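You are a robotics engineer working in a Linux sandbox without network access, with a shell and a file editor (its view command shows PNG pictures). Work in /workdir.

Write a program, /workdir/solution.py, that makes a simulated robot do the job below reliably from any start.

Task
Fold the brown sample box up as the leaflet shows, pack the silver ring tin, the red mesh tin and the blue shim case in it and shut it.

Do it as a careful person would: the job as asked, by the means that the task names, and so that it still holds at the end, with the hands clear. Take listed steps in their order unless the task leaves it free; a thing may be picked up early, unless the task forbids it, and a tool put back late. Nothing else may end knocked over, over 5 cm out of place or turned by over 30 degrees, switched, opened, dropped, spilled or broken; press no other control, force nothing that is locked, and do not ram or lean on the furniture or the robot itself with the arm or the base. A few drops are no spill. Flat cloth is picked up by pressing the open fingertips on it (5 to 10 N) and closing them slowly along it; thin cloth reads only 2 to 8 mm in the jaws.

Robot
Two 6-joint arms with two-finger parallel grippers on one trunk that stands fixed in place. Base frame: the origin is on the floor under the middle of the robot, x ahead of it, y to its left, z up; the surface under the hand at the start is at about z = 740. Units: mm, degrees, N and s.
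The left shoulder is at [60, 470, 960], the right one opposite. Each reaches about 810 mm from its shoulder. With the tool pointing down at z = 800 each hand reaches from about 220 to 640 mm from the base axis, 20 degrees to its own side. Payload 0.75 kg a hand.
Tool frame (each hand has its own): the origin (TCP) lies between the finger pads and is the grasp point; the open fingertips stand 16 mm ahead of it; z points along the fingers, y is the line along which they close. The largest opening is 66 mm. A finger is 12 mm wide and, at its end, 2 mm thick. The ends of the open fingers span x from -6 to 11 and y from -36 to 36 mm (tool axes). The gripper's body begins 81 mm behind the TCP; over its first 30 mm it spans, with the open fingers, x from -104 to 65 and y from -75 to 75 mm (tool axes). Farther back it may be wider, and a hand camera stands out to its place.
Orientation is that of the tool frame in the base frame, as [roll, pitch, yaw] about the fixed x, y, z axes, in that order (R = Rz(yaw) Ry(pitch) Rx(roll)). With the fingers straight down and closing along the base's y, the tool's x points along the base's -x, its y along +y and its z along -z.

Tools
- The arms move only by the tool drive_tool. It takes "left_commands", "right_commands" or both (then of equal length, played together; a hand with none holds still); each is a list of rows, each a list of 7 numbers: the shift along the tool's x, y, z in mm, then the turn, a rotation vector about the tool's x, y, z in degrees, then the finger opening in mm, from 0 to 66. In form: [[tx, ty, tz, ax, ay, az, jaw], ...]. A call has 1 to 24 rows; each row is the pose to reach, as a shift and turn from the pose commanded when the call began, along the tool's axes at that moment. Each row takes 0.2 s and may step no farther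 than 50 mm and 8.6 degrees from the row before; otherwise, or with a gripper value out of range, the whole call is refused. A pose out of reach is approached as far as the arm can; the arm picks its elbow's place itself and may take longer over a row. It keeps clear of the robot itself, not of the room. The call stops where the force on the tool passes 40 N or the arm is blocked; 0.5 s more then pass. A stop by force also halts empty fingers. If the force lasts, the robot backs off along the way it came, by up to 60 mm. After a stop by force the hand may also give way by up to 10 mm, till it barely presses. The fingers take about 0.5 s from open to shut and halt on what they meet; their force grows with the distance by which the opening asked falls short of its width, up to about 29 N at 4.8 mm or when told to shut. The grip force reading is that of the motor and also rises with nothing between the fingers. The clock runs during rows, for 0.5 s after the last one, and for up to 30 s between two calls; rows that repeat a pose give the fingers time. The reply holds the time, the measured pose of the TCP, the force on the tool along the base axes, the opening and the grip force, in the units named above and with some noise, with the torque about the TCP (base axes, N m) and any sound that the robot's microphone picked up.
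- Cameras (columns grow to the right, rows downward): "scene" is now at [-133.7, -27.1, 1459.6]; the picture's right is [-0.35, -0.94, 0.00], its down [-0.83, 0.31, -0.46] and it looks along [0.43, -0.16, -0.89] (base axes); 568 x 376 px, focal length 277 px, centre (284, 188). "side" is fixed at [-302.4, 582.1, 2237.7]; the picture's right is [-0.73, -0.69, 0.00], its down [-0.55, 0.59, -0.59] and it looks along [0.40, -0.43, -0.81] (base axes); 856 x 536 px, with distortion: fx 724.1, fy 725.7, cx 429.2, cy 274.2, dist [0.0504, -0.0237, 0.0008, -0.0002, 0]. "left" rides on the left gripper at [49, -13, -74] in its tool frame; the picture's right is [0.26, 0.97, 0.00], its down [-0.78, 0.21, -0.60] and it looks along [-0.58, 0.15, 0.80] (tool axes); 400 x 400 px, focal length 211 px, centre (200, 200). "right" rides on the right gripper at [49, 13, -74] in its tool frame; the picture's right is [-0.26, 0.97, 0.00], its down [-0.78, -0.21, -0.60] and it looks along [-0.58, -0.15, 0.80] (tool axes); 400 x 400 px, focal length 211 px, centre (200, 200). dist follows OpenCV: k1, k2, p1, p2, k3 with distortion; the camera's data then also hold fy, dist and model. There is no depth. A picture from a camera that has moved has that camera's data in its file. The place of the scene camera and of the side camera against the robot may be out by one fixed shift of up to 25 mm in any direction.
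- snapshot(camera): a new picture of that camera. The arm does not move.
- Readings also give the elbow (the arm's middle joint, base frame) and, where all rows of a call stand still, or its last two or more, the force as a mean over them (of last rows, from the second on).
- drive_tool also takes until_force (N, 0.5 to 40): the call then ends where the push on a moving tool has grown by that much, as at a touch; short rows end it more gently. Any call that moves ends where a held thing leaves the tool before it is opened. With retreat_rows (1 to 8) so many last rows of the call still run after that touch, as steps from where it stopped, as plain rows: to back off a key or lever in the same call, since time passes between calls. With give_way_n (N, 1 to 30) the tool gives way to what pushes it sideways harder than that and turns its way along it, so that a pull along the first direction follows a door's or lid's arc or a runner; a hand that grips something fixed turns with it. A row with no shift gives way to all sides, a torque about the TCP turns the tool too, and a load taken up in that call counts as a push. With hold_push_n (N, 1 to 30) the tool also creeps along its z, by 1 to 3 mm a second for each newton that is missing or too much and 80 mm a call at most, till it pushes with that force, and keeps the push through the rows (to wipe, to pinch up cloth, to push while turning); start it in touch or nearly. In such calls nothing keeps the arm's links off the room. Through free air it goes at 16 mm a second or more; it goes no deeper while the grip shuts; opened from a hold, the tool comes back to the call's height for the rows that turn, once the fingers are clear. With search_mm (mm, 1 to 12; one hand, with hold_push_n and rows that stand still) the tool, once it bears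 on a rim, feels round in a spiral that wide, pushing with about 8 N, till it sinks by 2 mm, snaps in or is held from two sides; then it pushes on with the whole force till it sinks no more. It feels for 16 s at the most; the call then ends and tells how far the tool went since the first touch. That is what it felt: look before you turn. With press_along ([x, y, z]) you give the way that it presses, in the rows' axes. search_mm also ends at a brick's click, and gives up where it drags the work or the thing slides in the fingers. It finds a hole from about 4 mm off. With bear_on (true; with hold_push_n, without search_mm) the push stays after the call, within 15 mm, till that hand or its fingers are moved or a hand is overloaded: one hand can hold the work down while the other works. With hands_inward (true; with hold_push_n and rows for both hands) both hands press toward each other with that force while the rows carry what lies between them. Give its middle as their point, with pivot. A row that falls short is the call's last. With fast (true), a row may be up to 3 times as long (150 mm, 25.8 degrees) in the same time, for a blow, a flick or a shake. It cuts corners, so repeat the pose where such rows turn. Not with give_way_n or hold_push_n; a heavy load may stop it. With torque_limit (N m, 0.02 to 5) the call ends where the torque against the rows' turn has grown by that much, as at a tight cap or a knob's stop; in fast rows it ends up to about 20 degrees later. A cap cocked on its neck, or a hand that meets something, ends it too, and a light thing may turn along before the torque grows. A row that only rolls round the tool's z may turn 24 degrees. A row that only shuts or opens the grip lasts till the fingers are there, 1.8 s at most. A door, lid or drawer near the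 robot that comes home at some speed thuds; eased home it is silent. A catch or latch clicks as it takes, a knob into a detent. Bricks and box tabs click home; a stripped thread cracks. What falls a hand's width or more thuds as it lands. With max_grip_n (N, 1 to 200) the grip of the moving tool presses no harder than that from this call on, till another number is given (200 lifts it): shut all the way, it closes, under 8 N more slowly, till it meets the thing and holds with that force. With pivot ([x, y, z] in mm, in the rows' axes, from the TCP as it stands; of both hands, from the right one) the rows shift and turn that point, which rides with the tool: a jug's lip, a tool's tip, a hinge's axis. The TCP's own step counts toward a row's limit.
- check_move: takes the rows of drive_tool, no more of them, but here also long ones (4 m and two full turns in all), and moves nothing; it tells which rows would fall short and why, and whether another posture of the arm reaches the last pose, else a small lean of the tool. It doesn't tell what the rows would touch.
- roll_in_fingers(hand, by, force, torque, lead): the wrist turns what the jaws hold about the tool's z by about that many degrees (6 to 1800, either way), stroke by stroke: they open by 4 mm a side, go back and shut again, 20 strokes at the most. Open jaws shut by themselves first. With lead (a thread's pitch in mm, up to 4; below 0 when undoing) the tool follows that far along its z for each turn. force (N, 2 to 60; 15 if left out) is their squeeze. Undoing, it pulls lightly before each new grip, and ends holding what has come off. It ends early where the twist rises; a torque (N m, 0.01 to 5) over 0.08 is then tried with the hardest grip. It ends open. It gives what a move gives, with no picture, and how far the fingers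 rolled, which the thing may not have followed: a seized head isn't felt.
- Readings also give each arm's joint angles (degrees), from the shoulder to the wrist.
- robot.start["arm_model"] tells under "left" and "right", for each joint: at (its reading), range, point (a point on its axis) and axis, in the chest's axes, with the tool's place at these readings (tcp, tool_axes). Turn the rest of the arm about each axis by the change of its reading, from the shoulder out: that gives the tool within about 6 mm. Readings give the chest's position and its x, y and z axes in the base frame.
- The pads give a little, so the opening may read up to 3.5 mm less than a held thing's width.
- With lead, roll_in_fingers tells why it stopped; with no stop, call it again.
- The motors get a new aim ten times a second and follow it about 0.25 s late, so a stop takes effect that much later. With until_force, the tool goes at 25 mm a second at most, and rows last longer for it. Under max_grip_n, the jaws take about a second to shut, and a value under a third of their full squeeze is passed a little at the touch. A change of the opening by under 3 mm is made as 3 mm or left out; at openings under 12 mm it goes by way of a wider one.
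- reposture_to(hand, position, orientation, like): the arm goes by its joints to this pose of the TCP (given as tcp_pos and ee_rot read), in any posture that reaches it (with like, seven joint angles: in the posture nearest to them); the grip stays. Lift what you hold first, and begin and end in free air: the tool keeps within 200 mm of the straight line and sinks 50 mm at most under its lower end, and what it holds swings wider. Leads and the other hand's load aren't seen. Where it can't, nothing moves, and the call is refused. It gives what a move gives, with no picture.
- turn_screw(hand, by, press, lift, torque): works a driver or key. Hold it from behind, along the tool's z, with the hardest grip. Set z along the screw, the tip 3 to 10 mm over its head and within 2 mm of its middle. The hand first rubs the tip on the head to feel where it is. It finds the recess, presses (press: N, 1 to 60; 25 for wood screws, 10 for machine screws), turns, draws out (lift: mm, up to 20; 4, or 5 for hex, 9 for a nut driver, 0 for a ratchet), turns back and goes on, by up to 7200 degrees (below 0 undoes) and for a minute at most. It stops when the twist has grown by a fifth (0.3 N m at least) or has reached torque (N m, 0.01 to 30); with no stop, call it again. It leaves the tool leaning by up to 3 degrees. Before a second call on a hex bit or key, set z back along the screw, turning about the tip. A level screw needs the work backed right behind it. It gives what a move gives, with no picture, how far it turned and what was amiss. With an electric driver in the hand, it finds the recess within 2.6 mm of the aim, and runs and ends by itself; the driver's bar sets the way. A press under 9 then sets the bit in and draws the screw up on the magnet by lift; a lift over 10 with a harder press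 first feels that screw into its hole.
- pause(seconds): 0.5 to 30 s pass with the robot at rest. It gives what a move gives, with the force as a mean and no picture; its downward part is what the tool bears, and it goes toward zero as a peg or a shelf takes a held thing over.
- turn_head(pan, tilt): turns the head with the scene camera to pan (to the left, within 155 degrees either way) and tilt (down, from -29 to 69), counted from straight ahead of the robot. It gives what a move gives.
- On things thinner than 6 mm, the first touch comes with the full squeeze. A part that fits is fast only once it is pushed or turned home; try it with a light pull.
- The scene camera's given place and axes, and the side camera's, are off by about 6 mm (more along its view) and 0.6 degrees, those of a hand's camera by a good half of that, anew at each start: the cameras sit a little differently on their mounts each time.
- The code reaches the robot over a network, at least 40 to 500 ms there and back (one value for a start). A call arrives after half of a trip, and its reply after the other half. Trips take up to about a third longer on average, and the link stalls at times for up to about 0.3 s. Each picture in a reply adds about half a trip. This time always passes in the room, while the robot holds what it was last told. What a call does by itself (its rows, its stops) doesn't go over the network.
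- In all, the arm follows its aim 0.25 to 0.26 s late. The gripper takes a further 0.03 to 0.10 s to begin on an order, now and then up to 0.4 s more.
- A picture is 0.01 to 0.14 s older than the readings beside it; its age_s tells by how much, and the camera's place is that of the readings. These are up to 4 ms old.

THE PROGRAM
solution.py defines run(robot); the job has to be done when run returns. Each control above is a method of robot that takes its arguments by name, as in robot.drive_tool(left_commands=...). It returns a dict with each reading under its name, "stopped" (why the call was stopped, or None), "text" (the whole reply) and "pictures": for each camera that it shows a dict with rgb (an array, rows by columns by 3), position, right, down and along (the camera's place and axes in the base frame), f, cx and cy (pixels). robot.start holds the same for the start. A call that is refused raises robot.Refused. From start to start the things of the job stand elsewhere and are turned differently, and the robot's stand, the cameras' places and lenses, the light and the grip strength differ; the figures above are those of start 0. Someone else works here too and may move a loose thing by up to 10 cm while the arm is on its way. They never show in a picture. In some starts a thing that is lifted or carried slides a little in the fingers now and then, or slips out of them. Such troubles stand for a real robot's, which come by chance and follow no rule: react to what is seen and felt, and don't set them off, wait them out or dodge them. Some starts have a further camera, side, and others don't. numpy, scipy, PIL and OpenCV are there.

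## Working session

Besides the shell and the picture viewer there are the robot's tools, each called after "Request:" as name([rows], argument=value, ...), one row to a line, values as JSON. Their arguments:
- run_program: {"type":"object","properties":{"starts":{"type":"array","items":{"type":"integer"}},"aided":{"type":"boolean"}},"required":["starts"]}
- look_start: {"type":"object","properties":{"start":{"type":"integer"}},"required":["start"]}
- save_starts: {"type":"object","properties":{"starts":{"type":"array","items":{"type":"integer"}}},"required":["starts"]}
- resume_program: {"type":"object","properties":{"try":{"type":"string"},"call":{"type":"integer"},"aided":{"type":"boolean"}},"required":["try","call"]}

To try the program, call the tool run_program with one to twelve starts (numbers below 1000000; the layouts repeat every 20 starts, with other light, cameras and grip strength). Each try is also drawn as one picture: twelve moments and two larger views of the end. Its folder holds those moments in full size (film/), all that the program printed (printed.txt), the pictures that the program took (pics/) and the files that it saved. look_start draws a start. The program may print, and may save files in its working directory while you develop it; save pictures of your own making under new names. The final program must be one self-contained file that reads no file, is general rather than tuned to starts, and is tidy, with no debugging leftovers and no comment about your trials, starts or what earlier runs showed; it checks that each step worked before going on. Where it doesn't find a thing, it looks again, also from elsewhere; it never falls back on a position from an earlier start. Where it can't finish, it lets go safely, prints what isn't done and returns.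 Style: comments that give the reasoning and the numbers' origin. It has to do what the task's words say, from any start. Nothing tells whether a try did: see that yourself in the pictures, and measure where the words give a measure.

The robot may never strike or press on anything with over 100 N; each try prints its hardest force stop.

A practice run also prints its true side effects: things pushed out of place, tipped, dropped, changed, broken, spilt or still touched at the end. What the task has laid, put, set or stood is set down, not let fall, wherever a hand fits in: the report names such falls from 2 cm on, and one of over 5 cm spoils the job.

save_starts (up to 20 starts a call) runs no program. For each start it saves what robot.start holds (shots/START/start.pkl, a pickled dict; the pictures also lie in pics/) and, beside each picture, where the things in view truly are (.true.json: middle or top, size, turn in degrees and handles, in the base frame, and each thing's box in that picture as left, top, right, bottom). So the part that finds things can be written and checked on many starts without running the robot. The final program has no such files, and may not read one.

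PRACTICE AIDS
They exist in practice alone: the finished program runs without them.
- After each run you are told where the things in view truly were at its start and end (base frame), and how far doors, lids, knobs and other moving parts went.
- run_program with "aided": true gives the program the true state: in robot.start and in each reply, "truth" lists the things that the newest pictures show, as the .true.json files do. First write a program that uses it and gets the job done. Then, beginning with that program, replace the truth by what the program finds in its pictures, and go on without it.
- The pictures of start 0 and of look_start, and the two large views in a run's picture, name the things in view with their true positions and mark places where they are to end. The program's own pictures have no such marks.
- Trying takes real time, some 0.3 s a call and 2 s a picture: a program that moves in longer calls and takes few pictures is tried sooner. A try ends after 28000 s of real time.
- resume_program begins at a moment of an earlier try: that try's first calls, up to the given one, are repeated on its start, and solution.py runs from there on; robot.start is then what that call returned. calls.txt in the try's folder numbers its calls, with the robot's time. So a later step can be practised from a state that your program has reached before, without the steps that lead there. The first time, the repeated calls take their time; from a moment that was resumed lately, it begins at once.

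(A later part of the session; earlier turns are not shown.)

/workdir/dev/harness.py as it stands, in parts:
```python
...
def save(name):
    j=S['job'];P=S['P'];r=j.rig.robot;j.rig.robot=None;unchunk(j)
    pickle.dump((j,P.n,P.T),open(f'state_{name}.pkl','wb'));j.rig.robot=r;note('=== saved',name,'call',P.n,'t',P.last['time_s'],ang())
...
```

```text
truly, parts that move: brown sample box left side turns from 90 (shut) to 0 (open) degrees: 0 at the start, 0 to 146.7 on the way, 89.6 at the end; brown sample box right back ear turns from 90 (shut) to 0 (open) degrees: 0 at the start, -31.6 to 141 on the way, 89.4 at the end; brown sample box left front ear turns from 90 (shut) to 0 (open) degrees: -0 at the start, -28.5 to 143.7 on the way, 89.5 at the end; brown sample box right side turns from 90 (shut) to 0 (open) degrees: 0 at the start, 0 to 147.4 on the way, 89.5 at the end; brown sample box left back ear turns from 90 (shut) to 0 (open) degrees: 0 at the start, -28.4 to 138.8 on the way, 90.1 at the end; brown sample box right lid wing turns from 90 (shut) to 0 (open) degrees: 0 at the start, 0 to 153.7 on the way, 91 at the end; brown sample box back wall turns from 90 (shut) to 0 (open) degrees: -0 at the start, -0.7 to 90.6 on the way, 88.6 at the end; brown sample box right front ear turns from 90 (shut) to 0 (open) degrees: -0 at the start, -31.7 to 143.3 on the way, 89.5 at the end
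The box is folded, packed and shut.

start 78: the program ran to its end; ended at 1568 s after 494 calls; force stops 0; side effects: none; picture: runs/081_start78/film.png
truly, at the start (base frame, mm): brown sample box middle [285.0, -132.0, 741.0], turned -68.0 degrees; silver ring tin middle [285.0, 70.0, 749.0], turned -78.0 degrees; brown sample box inside top [287.0, -131.0, 743.0], turned -68.0 degrees; red mesh tin middle [289.0, -380.0, 749.0], turned -95.0 degrees; blue shim case middle [450.0, 107.0, 749.0], turned -94.0 degrees; sample box leaflet middle [593.0, -499.0, 873.0], turned -98.0 degrees; brown sample box left back ear middle [327.0, 6.0, 741.0], turned to 0.0 degrees (shut 90.0, open 0.0); brown sample box left side middle [243.0, -27.0, 741.0], turned to 0.0 degrees (shut 90.0, open 0.0); brown sample box right side middle [327.0, -237.0, 741.0], turned to 0.0 degrees (shut 90.0, open 0.0); brown sample box right back ear middle [411.0, -203.0, 741.0], turned to 0.0 degrees (shut 90.0, open 0.0); brown sample box left lid wing middle [413.0, 30.0, 741.0], turned to 0.0 degrees (shut 90.0, open 0.0); brown sample box back wall middle [369.0, -98.0, 741.0], turned to -0.0 degrees (shut 90.0, open 0.0); brown sample box left front ear middle [157.0, -61.0, 741.0], turned to -0.0 degrees (shut 90.0, open 0.0); brown sample box right front ear middle [241.0, -271.0, 741.0], turned to -0.0 degrees (shut 90.0, open 0.0); brown sample box lid middle [449.0, -66.0, 741.0], turned to -0.0 degrees (shut 90.0, open 0.0); brown sample box right lid wing middle [490.0, -161.0, 741.0], turned to 0.0 degrees (shut 90.0, open 0.0)
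truly, at the end (base frame, mm): brown sample box middle [302.0, 2.0, 741.0], turned -80.0 degrees; silver ring tin middle [280.0, 47.0, 752.0], turned -108.0 degrees; brown sample box inside top [304.0, 2.0, 743.0], turned -80.0 degrees; red mesh tin middle [294.0, -53.0, 752.0], turned -81.0 degrees; blue shim case middle [330.0, 4.0, 752.0], turned -80.0 degrees; brown sample box left side middle [285.0, 92.0, 763.0], turned to 89.7 degrees (shut 90.0, open 0.0); brown sample box left lid wing middle [291.0, 88.0, 765.0], turned to 92.2 degrees (shut 90.0, open 0.0); brown sample box left back ear middle [355.0, 80.0, 763.0], turned to 89.3 degrees (shut 90.0, open 0.0); brown sample box left front ear middle [225.0, 53.0, 763.0], turned to 89.5 degrees (shut 90.0, open 0.0); brown sample box lid middle [309.0, 3.0, 782.0], turned to 95.2 degrees (shut 90.0, open 0.0); brown sample box back wall middle [371.0, 15.0, 763.0], turned to 87.3 degrees (shut 90.0, open 0.0); brown sample box wall top middle [237.0, -10.0, 785.0], turned to 88.8 degrees (shut 90.0, open 0.0); brown sample box right side middle [319.0, -88.0, 763.0], turned to 89.9 degrees (shut 90.0, open 0.0); brown sample box lid flap middle [245.0, -9.0, 762.0], turned to 84.3 degrees (shut 90.0, open 0.0); brown sample box inner wall middle [241.0, -9.0, 764.0], turned to 90.2 degrees (shut 90.0, open 0.0); brown sample box right lid wing middle [322.0, -81.0, 766.0], turned to 96.6 degrees (shut 90.0, open 0.0)
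truly, parts that move: brown sample box left back ear turns from 90 (shut) to 0 (open) degrees: 0 at the start, -37.8 to 140.4 on the way, 89.3 at the end; brown sample box left side turns from 90 (shut) to 0 (open) degrees: 0 at the start, 0 to 148.8 on the way, 89.7 at the end; brown sample box right side turns from 90 (shut) to 0 (open) degrees: 0 at the start, 0 to 151.1 on the way, 89.9 at the end; brown sample box right back ear turns from 90 (shut) to 0 (open) degrees: 0 at the start, -46.8 to 145 on the way, 89.4 at the end; brown sample box left lid wing turns from 90 (shut) to 0 (open) degrees: 0 at the start, 0 to 155.6 on the way, 92.2 at the end; brown sample box back wall turns from 90 (shut) to 0 (open) degrees: -0 at the start, -0.6 to 90.6 on the way, 87.3 at the end; brown sample box left front ear turns from 90 (shut) to 0 (open) degrees: -0 at the start, -37.8 to 143.3 on the way, 89.5 at the end; brown sample box right front ear turns from 90 (shut) to 0 (open) degrees: -0 at the start, -46.8 to 141.5 on the way, 89.5 at the end
The box is folded, packed and shut.

start 79: the program ran to its end; ended at 1422 s after 495 calls; force stops 0; side effects: none; picture: runs/081_start79/film.png
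truly, at the start (base frame, mm): brown sample box middle [379.0, -114.0, 741.0], turned -92.0 degrees; silver ring tin middle [316.0, 52.0, 749.0], turned -119.0 degrees; brown sample box inside top [381.0, -114.0, 743.0], turned -92.0 degrees; red mesh tin middle [270.0, -371.0, 749.0], turned -110.0 degrees; blue shim case middle [537.0, 42.0, 749.0], turned -113.0 degrees; brown sample box right back ear middle [464.0, -230.0, 741.0], turned to 0.0 degrees (shut 90.0, open 0.0); brown sample box right side middle [374.0, -227.0, 741.0], turned to 0.0 degrees (shut 90.0, open 0.0); brown sample box right lid wing middle [554.0, -224.0, 741.0], turned to 0.0 degrees (shut 90.0, open 0.0); sample box leaflet middle [555.0, -554.0, 873.0], turned -80.0 degrees; brown sample box right front ear middle [282.0, -223.0, 741.0], turned to -0.0 degrees (shut 90.0, open 0.0); brown sample box back wall middle [470.0, -118.0, 741.0], turned to -0.0 degrees (shut 90.0, open 0.0); brown sample box left front ear middle [291.0, 3.0, 741.0], turned to -0.0 degrees (shut 90.0, open 0.0); brown sample box lid middle [555.0, -121.0, 741.0], turned to -0.0 degrees (shut 90.0, open 0.0); brown sample box left side middle [384.0, -1.0, 741.0], turned to 0.0 degrees (shut 90.0, open 0.0); brown sample box front wall middle [288.0, -110.0, 741.0], turned to -0.0 degrees (shut 90.0, open 0.0); brown sample box wall top middle [264.0, -109.0, 741.0], turned to -0.0 degrees (shut 90.0, open 0.0)
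truly, at the end (base frame, mm): brown sample box middle [304.0, 4.0, 741.0], turned -80.0 degrees; silver ring tin middle [282.0, 51.0, 752.0], turned -150.0 degrees; brown sample box inside top [306.0, 5.0, 743.0], turned -80.0 degrees; red mesh tin middle [301.0, -48.0, 752.0], turned -80.0 degrees; blue shim case middle [333.0, 6.0, 752.0], turned -80.0 degrees; brown sample box left side middle [289.0, 95.0, 763.0], turned to 89.6 degrees (shut 90.0, open 0.0); brown sample box left lid wing middle [295.0, 90.0, 765.0], turned to 94.2 degrees (shut 90.0, open 0.0); brown sample box left back ear middle [358.0, 82.0, 763.0], turned to 89.4 degrees (shut 90.0, open 0.0); brown sample box left front ear middle [228.0, 57.0, 763.0], turned to 89.5 degrees (shut 90.0, open 0.0); brown sample box lid middle [311.0, 5.0, 782.0], turned to 94.9 degrees (shut 90.0, open 0.0); brown sample box wall top middle [239.0, -7.0, 785.0], turned to 88.2 degrees (shut 90.0, open 0.0); brown sample box back wall middle [373.0, 16.0, 763.0], turned to 87.6 degrees (shut 90.0, open 0.0); brown sample box right side middle [319.0, -86.0, 763.0], turned to 89.6 degrees (shut 90.0, open 0.0); brown sample box lid flap middle [247.0, -5.0, 762.0], turned to 84.7 degrees (shut 90.0, open 0.0); brown sample box inner wall middle [243.0, -6.0, 764.0], turned to 90.9 degrees (shut 90.0, open 0.0); brown sample box right lid wing middle [323.0, -79.0, 765.0], turned to 95.9 degrees (shut 90.0, open 0.0)
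truly, parts that move: brown sample box right back ear turns from 90 (shut) to 0 (open) degrees: 0 at the start, -26.3 to 146.3 on the way, 89.4 at the end; brown sample box right side turns from 90 (shut) to 0 (open) degrees: 0 at the start, 0 to 145.4 on the way, 89.6 at the end; brown sample box right lid wing turns from 90 (shut) to 0 (open) degrees: 0 at the start, 0 to 161.2 on the way, 95.9 at the end; brown sample box right front ear turns from 90 (shut) to 0 (open) degrees: -0 at the start, -26.4 to 139 on the way, 89.5 at the end; brown sample box back wall turns from 90 (shut) to 0 (open) degrees: -0 at the start, -0.7 to 90.4 on the way, 87.6 at the end; brown sample box left front ear turns from 90 (shut) to 0 (open) degrees: -0 at the start, -31.3 to 142.3 on the way, 89.5 at the end; brown sample box lid turns from 90 (shut) to 0 (open) degrees: -0 at the start, -2 to 94.9 on the way, 94.9 at the end; brown sample box left side turns from 90 (shut) to 0 (open) degrees: 0 at the start, 0 to 147.3 on the way, 89.6 at the end
The box is folded, packed and shut.

start 80: the program ran to its end; ended at 1464 s after 501 calls; force stops 0; side effects: none; picture: runs/081_start80/film.png
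truly, at the start (base frame, mm): brown sample box middle [336.0, -141.0, 741.0], turned -76.0 degrees; silver ring tin middle [269.0, 116.0, 749.0], turned -93.0 degrees; brown sample box inside top [338.0, -141.0, 743.0], turned -76.0 degrees; red mesh tin middle [301.0, -361.0, 749.0], turned -104.0 degrees; blue shim case middle [430.0, 79.0, 749.0], turned -66.0 degrees; brown sample box right back ear middle [450.0, -230.0, 741.0], turned to 0.0 degrees (shut 90.0, open 0.0); brown sample box right side middle [363.0, -251.0, 741.0], turned to 0.0 degrees (shut 90.0, open 0.0); brown sample box right lid wing middle [534.0, -200.0, 741.0], turned to 0.0 degrees (shut 90.0, open 0.0); brown sample box right front ear middle [272.0, -273.0, 741.0], turned to -0.0 degrees (shut 90.0, open 0.0); brown sample box back wall middle [425.0, -120.0, 741.0], turned to -0.0 degrees (shut 90.0, open 0.0); brown sample box left side middle [310.0, -31.0, 741.0], turned to 0.0 degrees (shut 90.0, open 0.0); brown sample box lid middle [508.0, -100.0, 741.0], turned to -0.0 degrees (shut 90.0, open 0.0); brown sample box left front ear middle [220.0, -53.0, 741.0], turned to -0.0 degrees (shut 90.0, open 0.0); brown sample box left back ear middle [398.0, -10.0, 741.0], turned to 0.0 degrees (shut 90.0, open 0.0); brown sample box front wall middle [248.0, -162.0, 741.0], turned to -0.0 degrees (shut 90.0, open 0.0); sample box leaflet middle [605.0, -536.0, 873.0], turned -99.0 degrees
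truly, at the end (base frame, mm): brown sample box middle [306.0, -3.0, 741.0], turned -79.0 degrees; silver ring tin middle [283.0, 43.0, 752.0], turned -95.0 degrees; brown sample box inside top [307.0, -3.0, 743.0], turned -79.0 degrees; red mesh tin middle [300.0, -57.0, 752.0], turned -74.0 degrees; blue shim case middle [338.0, -3.0, 752.0], turned -79.0 degrees; brown sample box left side middle [289.0, 87.0, 763.0], turned to 89.7 degrees (shut 90.0, open 0.0); brown sample box left lid wing middle [295.0, 81.0, 766.0], turned to 98.9 degrees (shut 90.0, open 0.0); brown sample box left back ear middle [358.0, 75.0, 763.0], turned to 89.3 degrees (shut 90.0, open 0.0); brown sample box left front ear middle [229.0, 48.0, 763.0], turned to 89.5 degrees (shut 90.0, open 0.0); brown sample box lid middle [313.0, -2.0, 782.0], turned to 94.7 degrees (shut 90.0, open 0.0); brown sample box back wall middle [375.0, 10.0, 763.0], turned to 87.2 degrees (shut 90.0, open 0.0); brown sample box wall top middle [241.0, -15.0, 785.0], turned to 89.6 degrees (shut 90.0, open 0.0); brown sample box right side middle [323.0, -93.0, 763.0], turned to 90.7 degrees (shut 90.0, open 0.0); brown sample box right lid wing middle [327.0, -87.0, 766.0], turned to 92.6 degrees (shut 90.0, open 0.0); brown sample box right front ear middle [253.0, -78.0, 763.0], turned to 89.6 degrees (shut 90.0, open 0.0); brown sample box lid flap middle [249.0, -14.0, 763.0], turned to 84.9 degrees (shut 90.0, open 0.0)
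truly, parts that move: brown sample box right back ear turns from 90 (shut) to 0 (open) degrees: 0 at the start, -43.1 to 144.6 on the way, 89.4 at the end; brown sample box right side turns from 90 (shut) to 0 (open) degrees: 0 at the start, 0 to 150.1 on the way, 90.7 at the end; brown sample box right lid wing turns from 90 (shut) to 0 (open) degrees: 0 at the start, 0 to 155.9 on the way, 92.6 at the end; brown sample box right front ear turns from 90 (shut) to 0 (open) degrees: -0 at the start, -43.2 to 140.1 on the way, 89.6 at the end; brown sample box back wall turns from 90 (shut) to 0 (open) degrees: -0 at the start, -0.6 to 90.6 on the way, 87.2 at the end; brown sample box left side turns from 90 (shut) to 0 (open) degrees: 0 at the start, 0 to 145.3 on the way, 89.7 at the end; brown sample box lid turns from 90 (shut) to 0 (open) degrees: -0 at the start, -2.8 to 94.7 on the way, 94.7 at the end; brown sample box left front ear turns from 90 (shut) to 0 (open) degrees: -0 at the start, -25.8 to 140.4 on the way, 89.5 at the end
The box is folded, packed and shut.

start 81: the program ran to its end; ended at 1550 s after 535 calls; force stops 0; side effects: none; picture: runs/081_start81/film.png
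truly, at the start (base frame, mm): brown sample box middle [294.0, -82.0, 741.0], turned -84.0 degrees; silver ring tin middle [272.0, 80.0, 749.0], turned -120.0 degrees; brown sample box inside top [296.0, -82.0, 743.0], turned -84.0 degrees; red mesh tin middle [373.0, -280.0, 749.0], turned -94.0 degrees; blue shim case middle [397.0, 102.0, 749.0], turned -68.0 degrees; brown sample box left back ear middle [373.0, 39.0, 741.0], turned to 0.0 degrees (shut 90.0, open 0.0); brown sample box left side middle [283.0, 30.0, 741.0], turned to 0.0 degrees (shut 90.0, open 0.0); brown sample box right back ear middle [395.0, -186.0, 741.0], turned to 0.0 degrees (shut 90.0, open 0.0); brown sample box left lid wing middle [462.0, 38.0, 741.0], turned to 0.0 degrees (shut 90.0, open 0.0); brown sample box right side middle [305.0, -195.0, 741.0], turned to 0.0 degrees (shut 90.0, open 0.0); brown sample box right lid wing middle [483.0, -167.0, 741.0], turned to 0.0 degrees (shut 90.0, open 0.0); brown sample box left front ear middle [191.0, 21.0, 741.0], turned to -0.0 degrees (shut 90.0, open 0.0); brown sample box back wall middle [385.0, -73.0, 741.0], turned to -0.0 degrees (shut 90.0, open 0.0); sample box leaflet middle [594.0, -489.0, 873.0], turned -83.0 degrees; brown sample box right front ear middle [213.0, -204.0, 741.0], turned to -0.0 degrees (shut 90.0, open 0.0); brown sample box lid middle [470.0, -65.0, 741.0], turned to -0.0 degrees (shut 90.0, open 0.0)
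truly, at the end (base frame, mm): brown sample box middle [297.0, -7.0, 741.0], turned -79.0 degrees; silver ring tin middle [275.0, 39.0, 752.0], turned -135.0 degrees; brown sample box inside top [299.0, -6.0, 743.0], turned -79.0 degrees; red mesh tin middle [290.0, -61.0, 752.0], turned -78.0 degrees; blue shim case middle [327.0, -8.0, 752.0], turned -79.0 degrees; brown sample box left side middle [280.0, 83.0, 763.0], turned to 89.7 degrees (shut 90.0, open 0.0); brown sample box left lid wing middle [286.0, 78.0, 765.0], turned to 96.1 degrees (shut 90.0, open 0.0); brown sample box left back ear middle [349.0, 72.0, 763.0], turned to 89.3 degrees (shut 90.0, open 0.0); brown sample box left front ear middle [220.0, 45.0, 763.0], turned to 89.5 degrees (shut 90.0, open 0.0); brown sample box lid middle [304.0, -5.0, 781.0], turned to 95.6 degrees (shut 90.0, open 0.0); brown sample box right side middle [314.0, -97.0, 763.0], turned to 89.7 degrees (shut 90.0, open 0.0); brown sample box back wall middle [366.0, 6.0, 763.0], turned to 87.3 degrees (shut 90.0, open 0.0); brown sample box right lid wing middle [318.0, -92.0, 765.0], turned to 87.5 degrees (shut 90.0, open 0.0); brown sample box wall top middle [232.0, -19.0, 785.0], turned to 89.2 degrees (shut 90.0, open 0.0); brown sample box right front ear middle [244.0, -82.0, 763.0], turned to 89.5 degrees (shut 90.0, open 0.0); brown sample box inner wall middle [236.0, -18.0, 763.0], turned to 89.8 degrees (shut 90.0, open 0.0)
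truly, parts that move: brown sample box left back ear turns from 90 (shut) to 0 (open) degrees: 0 at the start, -32.1 to 140.2 on the way, 89.3 at the end; brown sample box left side turns from 90 (shut) to 0 (open) degrees: 0 at the start, 0 to 147.5 on the way, 89.7 at the end; brown sample box right back ear turns from 90 (shut) to 0 (open) degrees: 0 at the start, -29.6 to 140.5 on the way, 89.4 at the end; brown sample box left lid wing turns from 90 (shut) to 0 (open) degrees: 0 at the start, 0 to 162.5 on the way, 96.1 at the end; brown sample box right side turns from 90 (shut) to 0 (open) degrees: 0 at the start, 0 to 146.9 on the way, 89.7 at the end; brown sample box right lid wing turns from 90 (shut) to 0 (open) degrees: 0 at the start, 0 to 144.1 on the way, 87.5 at the end; brown sample box left front ear turns from 90 (shut) to 0 (open) degrees: -0 at the start, -32.2 to 142.3 on the way, 89.5 at the end; brown sample box back wall turns from 90 (shut) to 0 (open) degrees: -0 at the start, -0.6 to 90.6 on the way, 87.3 at the end
The box is folded, packed and shut.

start 82: the program ran to its end; ended at 1373 s after 481 calls; force stops 0; side effects: none; picture: runs/081_start82/film.png
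truly, at the start (base frame, mm): brown sample box middle [340.0, -176.0, 741.0], turned -87.0 degrees; silver ring tin middle [226.0, 64.0, 749.0], turned -67.0 degrees; brown sample box inside top [342.0, -176.0, 743.0], turned -87.0 degrees; red mesh tin middle [407.0, -389.0, 749.0], turned -113.0 degrees; blue shim case middle [373.0, 60.0, 749.0], turned -58.0 degrees; brown sample box left side middle [335.0, -63.0, 741.0], turned to 0.0 degrees (shut 90.0, open 0.0); brown sample box left front ear middle [242.0, -67.0, 741.0], turned to -0.0 degrees (shut 90.0, open 0.0); brown sample box left back ear middle [425.0, -59.0, 741.0], turned to 0.0 degrees (shut 90.0, open 0.0); brown sample box front wall middle [250.0, -180.0, 741.0], turned to -0.0 degrees (shut 90.0, open 0.0); brown sample box wall top middle [225.0, -181.0, 741.0], turned to -0.0 degrees (shut 90.0, open 0.0); brown sample box inner wall middle [200.0, -182.0, 741.0], turned to 0.0 degrees (shut 90.0, open 0.0); brown sample box back wall middle [431.0, -171.0, 741.0], turned to -0.0 degrees (shut 90.0, open 0.0); brown sample box right side middle [346.0, -289.0, 741.0], turned to 0.0 degrees (shut 90.0, open 0.0); brown sample box left lid wing middle [514.0, -64.0, 741.0], turned to 0.0 degrees (shut 90.0, open 0.0); brown sample box right front ear middle [253.0, -293.0, 741.0], turned to -0.0 degrees (shut 90.0, open 0.0); brown sample box right back ear middle [436.0, -284.0, 741.0], turned to 0.0 degrees (shut 90.0, open 0.0)
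truly, at the end (base frame, mm): brown sample box middle [305.0, -14.0, 741.0], turned -79.0 degrees; silver ring tin middle [284.0, 29.0, 752.0], turned -112.0 degrees; brown sample box inside top [307.0, -14.0, 743.0], turned -79.0 degrees; red mesh tin middle [298.0, -70.0, 752.0], turned 158.0 degrees; blue shim case middle [333.0, -15.0, 752.0], turned -79.0 degrees; brown sample box left side middle [288.0, 76.0, 763.0], turned to 89.6 degrees (shut 90.0, open 0.0); brown sample box left lid wing middle [294.0, 71.0, 766.0], turned to 92.6 degrees (shut 90.0, open 0.0); brown sample box left back ear middle [357.0, 64.0, 763.0], turned to 89.3 degrees (shut 90.0, open 0.0); brown sample box left front ear middle [228.0, 37.0, 763.0], turned to 89.5 degrees (shut 90.0, open 0.0); brown sample box right side middle [323.0, -104.0, 763.0], turned to 89.7 degrees (shut 90.0, open 0.0); brown sample box right lid wing middle [326.0, -98.0, 766.0], turned to 93.7 degrees (shut 90.0, open 0.0); brown sample box right front ear middle [253.0, -90.0, 763.0], turned to 89.5 degrees (shut 90.0, open 0.0); brown sample box lid middle [312.0, -13.0, 782.0], turned to 95.2 degrees (shut 90.0, open 0.0); brown sample box back wall middle [374.0, -1.0, 763.0], turned to 87.2 degrees (shut 90.0, open 0.0); brown sample box wall top middle [240.0, -27.0, 785.0], turned to 89.4 degrees (shut 90.0, open 0.0); brown sample box lid flap middle [249.0, -25.0, 762.0], turned to 84.4 degrees (shut 90.0, open 0.0)
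truly, parts that move: brown sample box left side turns from 90 (shut) to 0 (open) degrees: 0 at the start, 0 to 150 on the way, 89.6 at the end; brown sample box left front ear turns from 90 (shut) to 0 (open) degrees: -0 at the start, -42.7 to 144.3 on the way, 89.5 at the end; brown sample box left back ear turns from 90 (shut) to 0 (open) degrees: 0 at the start, -42.6 to 137.6 on the way, 89.3 at the end; brown sample box front wall turns from 90 (shut) to 0 (open) degrees: -0 at the start, -0.1 to 91.2 on the way, 89.3 at the end; brown sample box wall top turns from 90 (shut) to 0 (open) degrees: -0 at the start, -0 to 97.6 on the way, 89.4 at the end; brown sample box inner wall turns from 90 (shut) to 0 (open) degrees: 0 at the start, 0 to 107.4 on the way, 89.7 at the end; brown sample box back wall turns from 90 (shut) to 0 (open) degrees: -0 at the start, -0.7 to 90.6 on the way, 87.2 at the end; brown sample box right side turns from 90 (shut) to 0 (open) degrees: 0 at the start, 0 to 147.5 on the way, 89.7 at the end
The box is folded, packed and shut.

start 83: the program ran to its end; ended at 1482 s after 511 calls; force stops 0; side effects: none; picture: runs/081_start83/film.png
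truly, at the start (base frame, mm): brown sample box middle [311.0, -135.0, 741.0], turned -91.0 degrees; silver ring tin middle [241.0, 65.0, 749.0], turned -72.0 degrees; brown sample box inside top [313.0, -135.0, 743.0], turned -91.0 degrees; red mesh tin middle [337.0, -388.0, 749.0], turned -90.0 degrees; blue shim case middle [520.0, 38.0, 749.0], turned -89.0 degrees; brown sample box left side middle [312.0, -22.0, 741.0], turned to 0.0 degrees (shut 90.0, open 0.0); brown sample box left back ear middle [402.0, -23.0, 741.0], turned to 0.0 degrees (shut 90.0, open 0.0); brown sample box left front ear middle [219.0, -21.0, 741.0], turned to -0.0 degrees (shut 90.0, open 0.0); brown sample box left lid wing middle [491.0, -34.0, 741.0], turned to 0.0 degrees (shut 90.0, open 0.0); brown sample box right side middle [310.0, -248.0, 741.0], turned to 0.0 degrees (shut 90.0, open 0.0); brown sample box back wall middle [402.0, -136.0, 741.0], turned to -0.0 degrees (shut 90.0, open 0.0); brown sample box right back ear middle [400.0, -249.0, 741.0], turned to 0.0 degrees (shut 90.0, open 0.0); brown sample box right front ear middle [217.0, -247.0, 741.0], turned to -0.0 degrees (shut 90.0, open 0.0); sample box leaflet middle [547.0, -507.0, 873.0], turned -81.0 degrees; brown sample box front wall middle [220.0, -134.0, 741.0], turned to -0.0 degrees (shut 90.0, open 0.0); brown sample box lid middle [487.0, -137.0, 741.0], turned to -0.0 degrees (shut 90.0, open 0.0)
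truly, at the end (base frame, mm): brown sample box middle [303.0, -4.0, 741.0], turned -80.0 degrees; silver ring tin middle [282.0, 42.0, 752.0], turned -150.0 degrees; brown sample box inside top [305.0, -3.0, 743.0], turned -80.0 degrees; red mesh tin middle [294.0, -62.0, 752.0], turned -121.0 degrees; blue shim case middle [331.0, -3.0, 752.0], turned -80.0 degrees; brown sample box left side middle [287.0, 87.0, 763.0], turned to 89.6 degrees (shut 90.0, open 0.0); brown sample box left lid wing middle [293.0, 81.0, 767.0], turned to 98.3 degrees (shut 90.0, open 0.0); brown sample box left back ear middle [356.0, 74.0, 763.0], turned to 89.3 degrees (shut 90.0, open 0.0); brown sample box left front ear middle [227.0, 48.0, 763.0], turned to 89.5 degrees (shut 90.0, open 0.0); brown sample box lid middle [310.0, -2.0, 783.0], turned to 94.4 degrees (shut 90.0, open 0.0); brown sample box back wall middle [372.0, 9.0, 763.0], turned to 87.2 degrees (shut 90.0, open 0.0); brown sample box right side middle [319.0, -94.0, 763.0], turned to 89.7 degrees (shut 90.0, open 0.0); brown sample box wall top middle [238.0, -15.0, 785.0], turned to 89.1 degrees (shut 90.0, open 0.0); brown sample box right lid wing middle [323.0, -88.0, 767.0], turned to 92.7 degrees (shut 90.0, open 0.0); brown sample box right front ear middle [250.0, -79.0, 763.0], turned to 89.5 degrees (shut 90.0, open 0.0); brown sample box lid flap middle [246.0, -14.0, 764.0], turned to 85.1 degrees (shut 90.0, open 0.0)
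truly, parts that move: brown sample box left side turns from 90 (shut) to 0 (open) degrees: 0 at the start, 0 to 146 on the way, 89.6 at the end; brown sample box left back ear turns from 90 (shut) to 0 (open) degrees: 0 at the start, -27.8 to 141.2 on the way, 89.3 at the end; brown sample box left front ear turns from 90 (shut) to 0 (open) degrees: -0 at the start, -27.8 to 148.8 on the way, 89.5 at the end; brown sample box left lid wing turns from 90 (shut) to 0 (open) degrees: 0 at the start, 0 to 165.8 on the way, 98.3 at the end; brown sample box right side turns from 90 (shut) to 0 (open) degrees: 0 at the start, 0 to 147.7 on the way, 89.7 at the end; brown sample box back wall turns from 90 (shut) to 0 (open) degrees: -0 at the start, -0.6 to 90.6 on the way, 87.2 at the end; brown sample box right back ear turns from 90 (shut) to 0 (open) degrees: 0 at the start, -33.1 to 147.3 on the way, 89.3 at the end; brown sample box right front ear turns from 90 (shut) to 0 (open) degrees: -0 at the start, -33.1 to 140.2 on the way, 89.5 at the end
The box is folded, packed and shut.

start 84: the program ran to its end; ended at 1426 s after 504 calls; force stops 0; side effects: none; picture: runs/081_start84/film.png
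truly, at the start (base frame, mm): brown sample box middle [360.0, -149.0, 741.0], turned -99.0 degrees; silver ring tin middle [274.0, 40.0, 749.0], turned -68.0 degrees; brown sample box inside top [362.0, -149.0, 743.0], turned -99.0 degrees; red mesh tin middle [314.0, -387.0, 749.0], turned -88.0 degrees; blue shim case middle [359.0, 65.0, 749.0], turned -75.0 degrees; brown sample box right back ear middle [432.0, -275.0, 741.0], turned to 0.0 degrees (shut 90.0, open 0.0); brown sample box right side middle [343.0, -261.0, 741.0], turned to 0.0 degrees (shut 90.0, open 0.0); brown sample box right lid wing middle [521.0, -279.0, 741.0], turned to 0.0 degrees (shut 90.0, open 0.0); brown sample box back wall middle [450.0, -163.0, 741.0], turned to -0.0 degrees (shut 90.0, open 0.0); brown sample box right front ear middle [251.0, -246.0, 741.0], turned to -0.0 degrees (shut 90.0, open 0.0); brown sample box left front ear middle [286.0, -23.0, 741.0], turned to -0.0 degrees (shut 90.0, open 0.0); brown sample box left side middle [378.0, -37.0, 741.0], turned to 0.0 degrees (shut 90.0, open 0.0); brown sample box lid middle [534.0, -177.0, 741.0], turned to -0.0 degrees (shut 90.0, open 0.0); sample box leaflet middle [570.0, -536.0, 873.0], turned -83.0 degrees; brown sample box front wall middle [271.0, -135.0, 741.0], turned to -0.0 degrees (shut 90.0, open 0.0); brown sample box wall top middle [246.0, -131.0, 741.0], turned to -0.0 degrees (shut 90.0, open 0.0)
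truly, at the end (base frame, mm): brown sample box middle [301.0, -1.0, 741.0], turned -79.0 degrees; silver ring tin middle [279.0, 46.0, 752.0], turned -84.0 degrees; brown sample box inside top [303.0, -1.0, 743.0], turned -79.0 degrees; red mesh tin middle [299.0, -52.0, 752.0], turned -88.0 degrees; blue shim case middle [331.0, 1.0, 752.0], turned -79.0 degrees; brown sample box left side middle [284.0, 89.0, 763.0], turned to 89.6 degrees (shut 90.0, open 0.0); brown sample box left lid wing middle [289.0, 84.0, 767.0], turned to 94.3 degrees (shut 90.0, open 0.0); brown sample box left back ear middle [353.0, 78.0, 763.0], turned to 89.3 degrees (shut 90.0, open 0.0); brown sample box left front ear middle [224.0, 49.0, 763.0], turned to 89.5 degrees (shut 90.0, open 0.0); brown sample box lid middle [308.0, 0.0, 783.0], turned to 94.1 degrees (shut 90.0, open 0.0); brown sample box back wall middle [370.0, 12.0, 763.0], turned to 87.1 degrees (shut 90.0, open 0.0); brown sample box wall top middle [237.0, -14.0, 785.0], turned to 89.5 degrees (shut 90.0, open 0.0); brown sample box right side middle [319.0, -91.0, 763.0], turned to 89.9 degrees (shut 90.0, open 0.0); brown sample box lid flap middle [245.0, -12.0, 764.0], turned to 85.4 degrees (shut 90.0, open 0.0); brown sample box right lid wing middle [323.0, -84.0, 767.0], turned to 94.7 degrees (shut 90.0, open 0.0); brown sample box inner wall middle [240.0, -13.0, 763.0], turned to 89.6 degrees (shut 90.0, open 0.0)
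truly, parts that move: brown sample box right back ear turns from 90 (shut) to 0 (open) degrees: 0 at the start, -44.1 to 143.1 on the way, 89.3 at the end; brown sample box right side turns from 90 (shut) to 0 (open) degrees: 0 at the start, 0 to 150.4 on the way, 89.9 at the end; brown sample box right lid wing turns from 90 (shut) to 0 (open) degrees: 0 at the start, 0 to 159.4 on the way, 94.7 at the end; brown sample box back wall turns from 90 (shut) to 0 (open) degrees: -0 at the start, -0.6 to 90.6 on the way, 87.1 at the end; brown sample box right front ear turns from 90 (shut) to 0 (open) degrees: -0 at the start, -44.2 to 142 on the way, 89.5 at the end; brown sample box left front ear turns from 90 (shut) to 0 (open) degrees: -0 at the start, -29.2 to 141.3 on the way, 89.5 at the end; brown sample box left side turns from 90 (shut) to 0 (open) degrees: 0 at the start, 0 to 146.9 on the way, 89.6 at the end; brown sample box lid turns from 90 (shut) to 0 (open) degrees: -0 at the start, -2.7 to 94.1 on the way, 94.1 at the end
The box is folded, packed and shut.

start 85: the program ran to its end; ended at 1463 s after 500 calls; force stops 0; side effects: none; picture: runs/081_start85/film.png
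truly, at the start (base frame, mm): brown sample box middle [337.0, -161.0, 741.0], turned -86.0 degrees; silver ring tin middle [308.0, 46.0, 749.0], turned -91.0 degrees; brown sample box inside top [339.0, -161.0, 743.0], turned -86.0 degrees; red mesh tin middle [252.0, -348.0, 749.0], turned -74.0 degrees; blue shim case middle [405.0, 63.0, 749.0], turned -54.0 degrees; brown sample box left side middle [330.0, -48.0, 741.0], turned to 0.0 degrees (shut 90.0, open 0.0); brown sample box left back ear middle [420.0, -42.0, 741.0], turned to 0.0 degrees (shut 90.0, open 0.0); brown sample box left front ear middle [238.0, -54.0, 741.0], turned to -0.0 degrees (shut 90.0, open 0.0); brown sample box left lid wing middle [509.0, -46.0, 741.0], turned to 0.0 degrees (shut 90.0, open 0.0); brown sample box back wall middle [428.0, -155.0, 741.0], turned to -0.0 degrees (shut 90.0, open 0.0); sample box leaflet middle [538.0, -501.0, 873.0], turned -107.0 degrees; brown sample box front wall middle [247.0, -167.0, 741.0], turned to -0.0 degrees (shut 90.0, open 0.0); brown sample box wall top middle [222.0, -168.0, 741.0], turned to -0.0 degrees (shut 90.0, open 0.0); brown sample box lid middle [513.0, -149.0, 741.0], turned to -0.0 degrees (shut 90.0, open 0.0); brown sample box inner wall middle [198.0, -170.0, 741.0], turned to 0.0 degrees (shut 90.0, open 0.0); brown sample box right side middle [345.0, -274.0, 741.0], turned to 0.0 degrees (shut 90.0, open 0.0)
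truly, at the end (base frame, mm): brown sample box middle [304.0, -5.0, 741.0], turned -80.0 degrees; silver ring tin middle [283.0, 40.0, 752.0], turned -62.0 degrees; brown sample box inside top [305.0, -5.0, 743.0], turned -80.0 degrees; red mesh tin middle [299.0, -58.0, 752.0], turned -45.0 degrees; blue shim case middle [333.0, -6.0, 752.0], turned -80.0 degrees; brown sample box left side middle [288.0, 85.0, 763.0], turned to 89.7 degrees (shut 90.0, open 0.0); brown sample box left lid wing middle [294.0, 81.0, 765.0], turned to 92.3 degrees (shut 90.0, open 0.0); brown sample box left back ear middle [357.0, 73.0, 763.0], turned to 89.3 degrees (shut 90.0, open 0.0); brown sample box left front ear middle [228.0, 47.0, 763.0], turned to 89.5 degrees (shut 90.0, open 0.0); brown sample box lid middle [311.0, -4.0, 781.0], turned to 95.5 degrees (shut 90.0, open 0.0); brown sample box right side middle [320.0, -95.0, 763.0], turned to 90.1 degrees (shut 90.0, open 0.0); brown sample box back wall middle [373.0, 7.0, 763.0], turned to 87.4 degrees (shut 90.0, open 0.0); brown sample box right lid wing middle [324.0, -89.0, 765.0], turned to 92.4 degrees (shut 90.0, open 0.0); brown sample box wall top middle [239.0, -17.0, 785.0], turned to 89.3 degrees (shut 90.0, open 0.0); brown sample box right front ear middle [250.0, -80.0, 763.0], turned to 89.5 degrees (shut 90.0, open 0.0); brown sample box inner wall middle [243.0, -16.0, 763.0], turned to 89.7 degrees (shut 90.0, open 0.0)
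truly, parts that move: brown sample box left side turns from 90 (shut) to 0 (open) degrees: 0 at the start, 0 to 144.5 on the way, 89.7 at the end; brown sample box left back ear turns from 90 (shut) to 0 (open) degrees: 0 at the start, -23.6 to 143.3 on the way, 89.3 at the end; brown sample box left front ear turns from 90 (shut) to 0 (open) degrees: -0 at the start, -23.7 to 138.5 on the way, 89.5 at the end; brown sample box left lid wing turns from 90 (shut) to 0 (open) degrees: 0 at the start, 0 to 155.7 on the way, 92.3 at the end; brown sample box back wall turns from 90 (shut) to 0 (open) degrees: -0 at the start, -0.6 to 90.6 on the way, 87.4 at the end; brown sample box front wall turns from 90 (shut) to 0 (open) degrees: -0 at the start, -0.1 to 91.2 on the way, 89.3 at the end; brown sample box wall top turns from 90 (shut) to 0 (open) degrees: -0 at the start, -0.1 to 98.4 on the way, 89.3 at the end; brown sample box lid turns from 90 (shut) to 0 (open) degrees: -0 at the start, -2.5 to 95.5 on the way, 95.5 at the end
The box is folded, packed and shut.

start 95: the program ran to its end; ended at 1549 s after 514 calls; force stops 0; side effects: none; picture: runs/081_start95/film.png
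truly, at the start (base frame, mm): brown sample box middle [394.0, -175.0, 741.0], turned -110.0 degrees; silver ring tin middle [281.0, 9.0, 749.0], turned -98.0 degrees; brown sample box inside top [395.0, -175.0, 743.0], turned -110.0 degrees; red mesh tin middle [260.0, -428.0, 749.0], turned -96.0 degrees; blue shim case middle [504.0, 41.0, 749.0], turned -83.0 degrees; brown sample box right side middle [355.0, -281.0, 741.0], turned to 0.0 degrees (shut 90.0, open 0.0); brown sample box right back ear middle [440.0, -311.0, 741.0], turned to 0.0 degrees (shut 90.0, open 0.0); brown sample box right front ear middle [268.0, -250.0, 741.0], turned to -0.0 degrees (shut 90.0, open 0.0); brown sample box left front ear middle [344.0, -37.0, 741.0], turned to -0.0 degrees (shut 90.0, open 0.0); brown sample box right lid wing middle [527.0, -332.0, 741.0], turned to 0.0 degrees (shut 90.0, open 0.0); brown sample box back wall middle [479.0, -205.0, 741.0], turned to -0.0 degrees (shut 90.0, open 0.0); brown sample box front wall middle [308.0, -144.0, 741.0], turned to -0.0 degrees (shut 90.0, open 0.0); brown sample box wall top middle [285.0, -135.0, 741.0], turned to -0.0 degrees (shut 90.0, open 0.0); brown sample box inner wall middle [262.0, -127.0, 741.0], turned to 0.0 degrees (shut 90.0, open 0.0); brown sample box left side middle [432.0, -68.0, 741.0], turned to 0.0 degrees (shut 90.0, open 0.0); brown sample box lid middle [560.0, -234.0, 741.0], turned to -0.0 degrees (shut 90.0, open 0.0)
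truly, at the end (base frame, mm): brown sample box middle [306.0, -44.0, 741.0], turned -79.0 degrees; silver ring tin middle [283.0, -1.0, 752.0], turned -144.0 degrees; brown sample box inside top [308.0, -44.0, 743.0], turned -79.0 degrees; red mesh tin middle [300.0, -100.0, 752.0], turned -52.0 degrees; blue shim case middle [335.0, -43.0, 752.0], turned -79.0 degrees; brown sample box left side middle [288.0, 46.0, 763.0], turned to 89.7 degrees (shut 90.0, open 0.0); brown sample box left lid wing middle [294.0, 41.0, 765.0], turned to 94.1 degrees (shut 90.0, open 0.0); brown sample box right side middle [324.0, -134.0, 763.0], turned to 89.6 degrees (shut 90.0, open 0.0); brown sample box right lid wing middle [327.0, -129.0, 765.0], turned to 89.0 degrees (shut 90.0, open 0.0); brown sample box right front ear middle [254.0, -120.0, 763.0], turned to 89.5 degrees (shut 90.0, open 0.0); brown sample box left back ear middle [357.0, 34.0, 763.0], turned to 90.5 degrees (shut 90.0, open 0.0); brown sample box left front ear middle [229.0, 6.0, 763.0], turned to 89.5 degrees (shut 90.0, open 0.0); brown sample box right back ear middle [384.0, -98.0, 763.0], turned to 89.4 degrees (shut 90.0, open 0.0); brown sample box wall top middle [241.0, -57.0, 785.0], turned to 88.4 degrees (shut 90.0, open 0.0); brown sample box lid middle [312.0, -43.0, 781.0], turned to 94.9 degrees (shut 90.0, open 0.0); brown sample box front wall middle [238.0, -58.0, 763.0], turned to 89.3 degrees (shut 90.0, open 0.0)
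truly, parts that move: brown sample box right side turns from 90 (shut) to 0 (open) degrees: 0 at the start, 0 to 146.3 on the way, 89.6 at the end; brown sample box right back ear turns from 90 (shut) to 0 (open) degrees: 0 at the start, -27.9 to 144.4 on the way, 89.4 at the end; brown sample box right front ear turns from 90 (shut) to 0 (open) degrees: -0 at the start, -27.9 to 141.6 on the way, 89.5 at the end; brown sample box left front ear turns from 90 (shut) to 0 (open) degrees: -0 at the start, -27.1 to 145.5 on the way, 89.5 at the end; brown sample box right lid wing turns from 90 (shut) to 0 (open) degrees: 0 at the start, 0 to 150.4 on the way, 89 at the end; brown sample box back wall turns from 90 (shut) to 0 (open) degrees: -0 at the start, -0.6 to 90.6 on the way, 88.1 at the end; brown sample box front wall turns from 90 (shut) to 0 (open) degrees: -0 at the start, -0.1 to 90.7 on the way, 89.3 at the end; brown sample box wall top turns from 90 (shut) to 0 (open) degrees: -0 at the start, -0.1 to 97.8 on the way, 88.4 at the end
The box is folded, packed and shut.
```

```bash
cd /workdir && cmp solution.py backup/solution_081.py && echo same; ls runs/081_start74 runs/081_start74/film | head -40; for d in runs/081_*; do echo "$d calls=$(wc -l < $d/calls.txt) snaps=$(grep -c snapshot $d/calls.txt) printed: $(tr '\n' '|' < $d/printed.txt)"; done; sed -n 1,5p runs/081_start81/calls.txt; grep -n "def carry" -A62 src/62_items.py
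```

```text
same
runs/081_start74:
calls.txt
film
film.png
pics
printed.txt
solution.py

runs/081_start74/film:
00_0s.png
01_44s.png
02_95s.png
03_140s.png
04_224s.png
05_354s.png
06_561s.png
07_754s.png
08_941s.png
09_1105s.png
10_1369s.png
11_1627s.png
runs/081_start74 calls=489 snaps=70 printed: The box is folded, packed and shut.|
runs/081_start76 calls=506 snaps=73 printed: The box is folded, packed and shut.|
runs/081_start77 calls=501 snaps=72 printed: The box is folded, packed and shut.|
runs/081_start78 calls=494 snaps=71 printed: The box is folded, packed and shut.|
runs/081_start79 calls=495 snaps=71 printed: The box is folded, packed and shut.|
runs/081_start80 calls=501 snaps=72 printed: The box is folded, packed and shut.|
runs/081_start81 calls=535 snaps=75 printed: The box is folded, packed and shut.|
runs/081_start82 calls=481 snaps=69 printed: The box is folded, packed and shut.|
runs/081_start83 calls=511 snaps=72 printed: The box is folded, packed and shut.|
runs/081_start84 calls=504 snaps=73 printed: The box is folded, packed and shut.|
runs/081_start85 calls=500 snaps=74 printed: The box is folded, packed and shut.|
runs/081_start95 calls=514 snaps=70 printed: The box is folded, packed and shut.|
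1 1.9 s reposture_to
2 3.6 s reposture_to
3 4.7 s turn_head
4 4.8 s snapshot
5 10.0 s drive_tool
122:    def carry(self, arm, item, goal, floor, lean, yaw):
123-        """Carry the gripped item as low as the way allows, so that a slip does it no harm, and set
124-        it down; if something is in the way, where it came from. Tells whether it was still in the
125-        fingers then."""
126-        rig, start, origin = self.rig, arm.aim, (item.place, item.floor)
127-        end = self.grasp_pose(goal, floor, yaw, lean, 0)
128-        obstacles = cKDTree(self.obstacles(but=item))
129-        load = (item.points() - start.p) @ start.axes
130-        round_lid = start.but(-max(self.box.local(start.tip())[0], 0) * level(self.box.yaw))
131-        # The lifts clear flat card, the other items and the box's walls.
132-        for stops, lift in product(([end], [round_lid, end]), (12, 28, 55, 75)):
133-            height = start.p[2] - item.floor + TABLE + lift
134-            way = rig.line(arm, [stop.at_height(height) for stop in stops], 20, start.at_height(height))
135-            if all(clearance(obstacles, np.vstack([hand_points(p.but(jaw=item.width)), p.p + load @ p.axes.T])) > 7
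136-                   for p in way):
137-                break
138-        blocked = True
139-        with suppress(Trouble):
140-            rig.move(arm, start.at_height(height), step=10, resumes=0)
141-            rig.play({arm: way + way[-1:]}, resumes=0)
142-            rig.settle(arm, 1.0)
143-            show(arm, "over goal", lift)
144-            if lift > 50:
145-                # The soft arm comes to rest on a wall that is in the way, long before it could crush it.
146-                rig.move(arm, *[end.but(28 * Z)] * 2, step=6, resumes=0)
147-            blocked = arm.true_pose().p[2] > arm.aim.p[2] + 7
148-        with suppress(Stopped):
149-            if blocked and self.holds(arm, item):
150-                end, (goal, floor) = start, origin
151-                rig.move(arm, arm.aim.at_height(height), start.at_height(height), resumes=0)
152-            if self.holds(arm, item):
153-                rig.move(arm, end.but(4 * Z), end.but(force=-2 * Z), step=6, resumes=0)
154-        show(arm, "down")
155-        if not self.holds(arm, item):
156-            # It has slipped out, and is to be sought under the hand.
157-            hand = arm.true_pose()
158-            item.place = vec(*hand.tip()[:2], item.place[2] + heading(hand.axes[:, 1]) - heading(start.axes[:, 1]))
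159-            item.floor = TABLE + CARD * self.box.lies_at(item.place)
160-            return False
161-        item.place, item.floor = vec(*goal), floor
162-        loose = end.but(jaw=item.width + 7)
163-        rig.move(arm, end.but(force=-1 * Z), end, loose, loose, loose, step=6)
164-        rig.move(arm, loose.but(18 * Z), loose.but(55 * Z), step=8)
165-        return True
166-
167-    @staticmethod
168-    def holds(arm, item):
169-        """The pads give, so the opening reads up to 3.5 mm under the width."""
170-        return abs(arm.opening - item.width) < 5
171-
172-    def shift_item(self, item, goal, floor, tolerance):
173-        """Bring an item to a place, and see that it is there."""
174-        rig = self.rig
175-        for _ in range(6):
176-            arm = self.nearer_arm(item.place)
177-            self.go_home(self.other(arm))
178-            set_down = False
179-            with suppress(Stopped):
180-                grip = self.take(arm, item, goal, floor)
181-                set_down = grip and self.carry(arm, item, goal, floor, *grip)
182-            self.travel(arm, arm.aim.but(jaw=OPEN).at_height(max(arm.aim.p[2], TABLE + 85)), height=TABLE + 85)
183-            place, score = item.search(rig.picture(arm), item.place[:2], (60, 60), item.floor)
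184-            note("after", set_down, item.name, place - goal, score)
```

```bash
cd /workdir && python3 - <<'E'
from PIL import Image, ImageDraw
import glob
ds=sorted(glob.glob('runs/081_*'))
W=Image.new('RGB',(4*400,3*300))
for k,d in enumerate(ds):
    ps=sorted(glob.glob(d+'/pics/*left*.png'))
    im=Image.open(ps[-1]).convert('RGB').crop((0,30,400,330))
    ImageDraw.Draw(im).text((4,4),d[-7:]+' '+ps[-1].split('/')[-1],fill=(255,255,0))
    W.paste(im,((k%4)*400,(k//4)*300))
W.save('dev/ends_081.png')
W=Image.new('RGB',(4*400,3*265))
for k,d in enumerate(ds):
    im=Image.open(d+'/film.png').convert('RGB').crop((960,400,1280,600)).resize((400,250))
    ImageDraw.Draw(im).text((330,4),d[-7:],fill=(255,255,0))
    W.paste(im,((k%4)*400,(k//4)*265))
W.save('dev/scenes_081.png')
E
```

```text
(no output)
```

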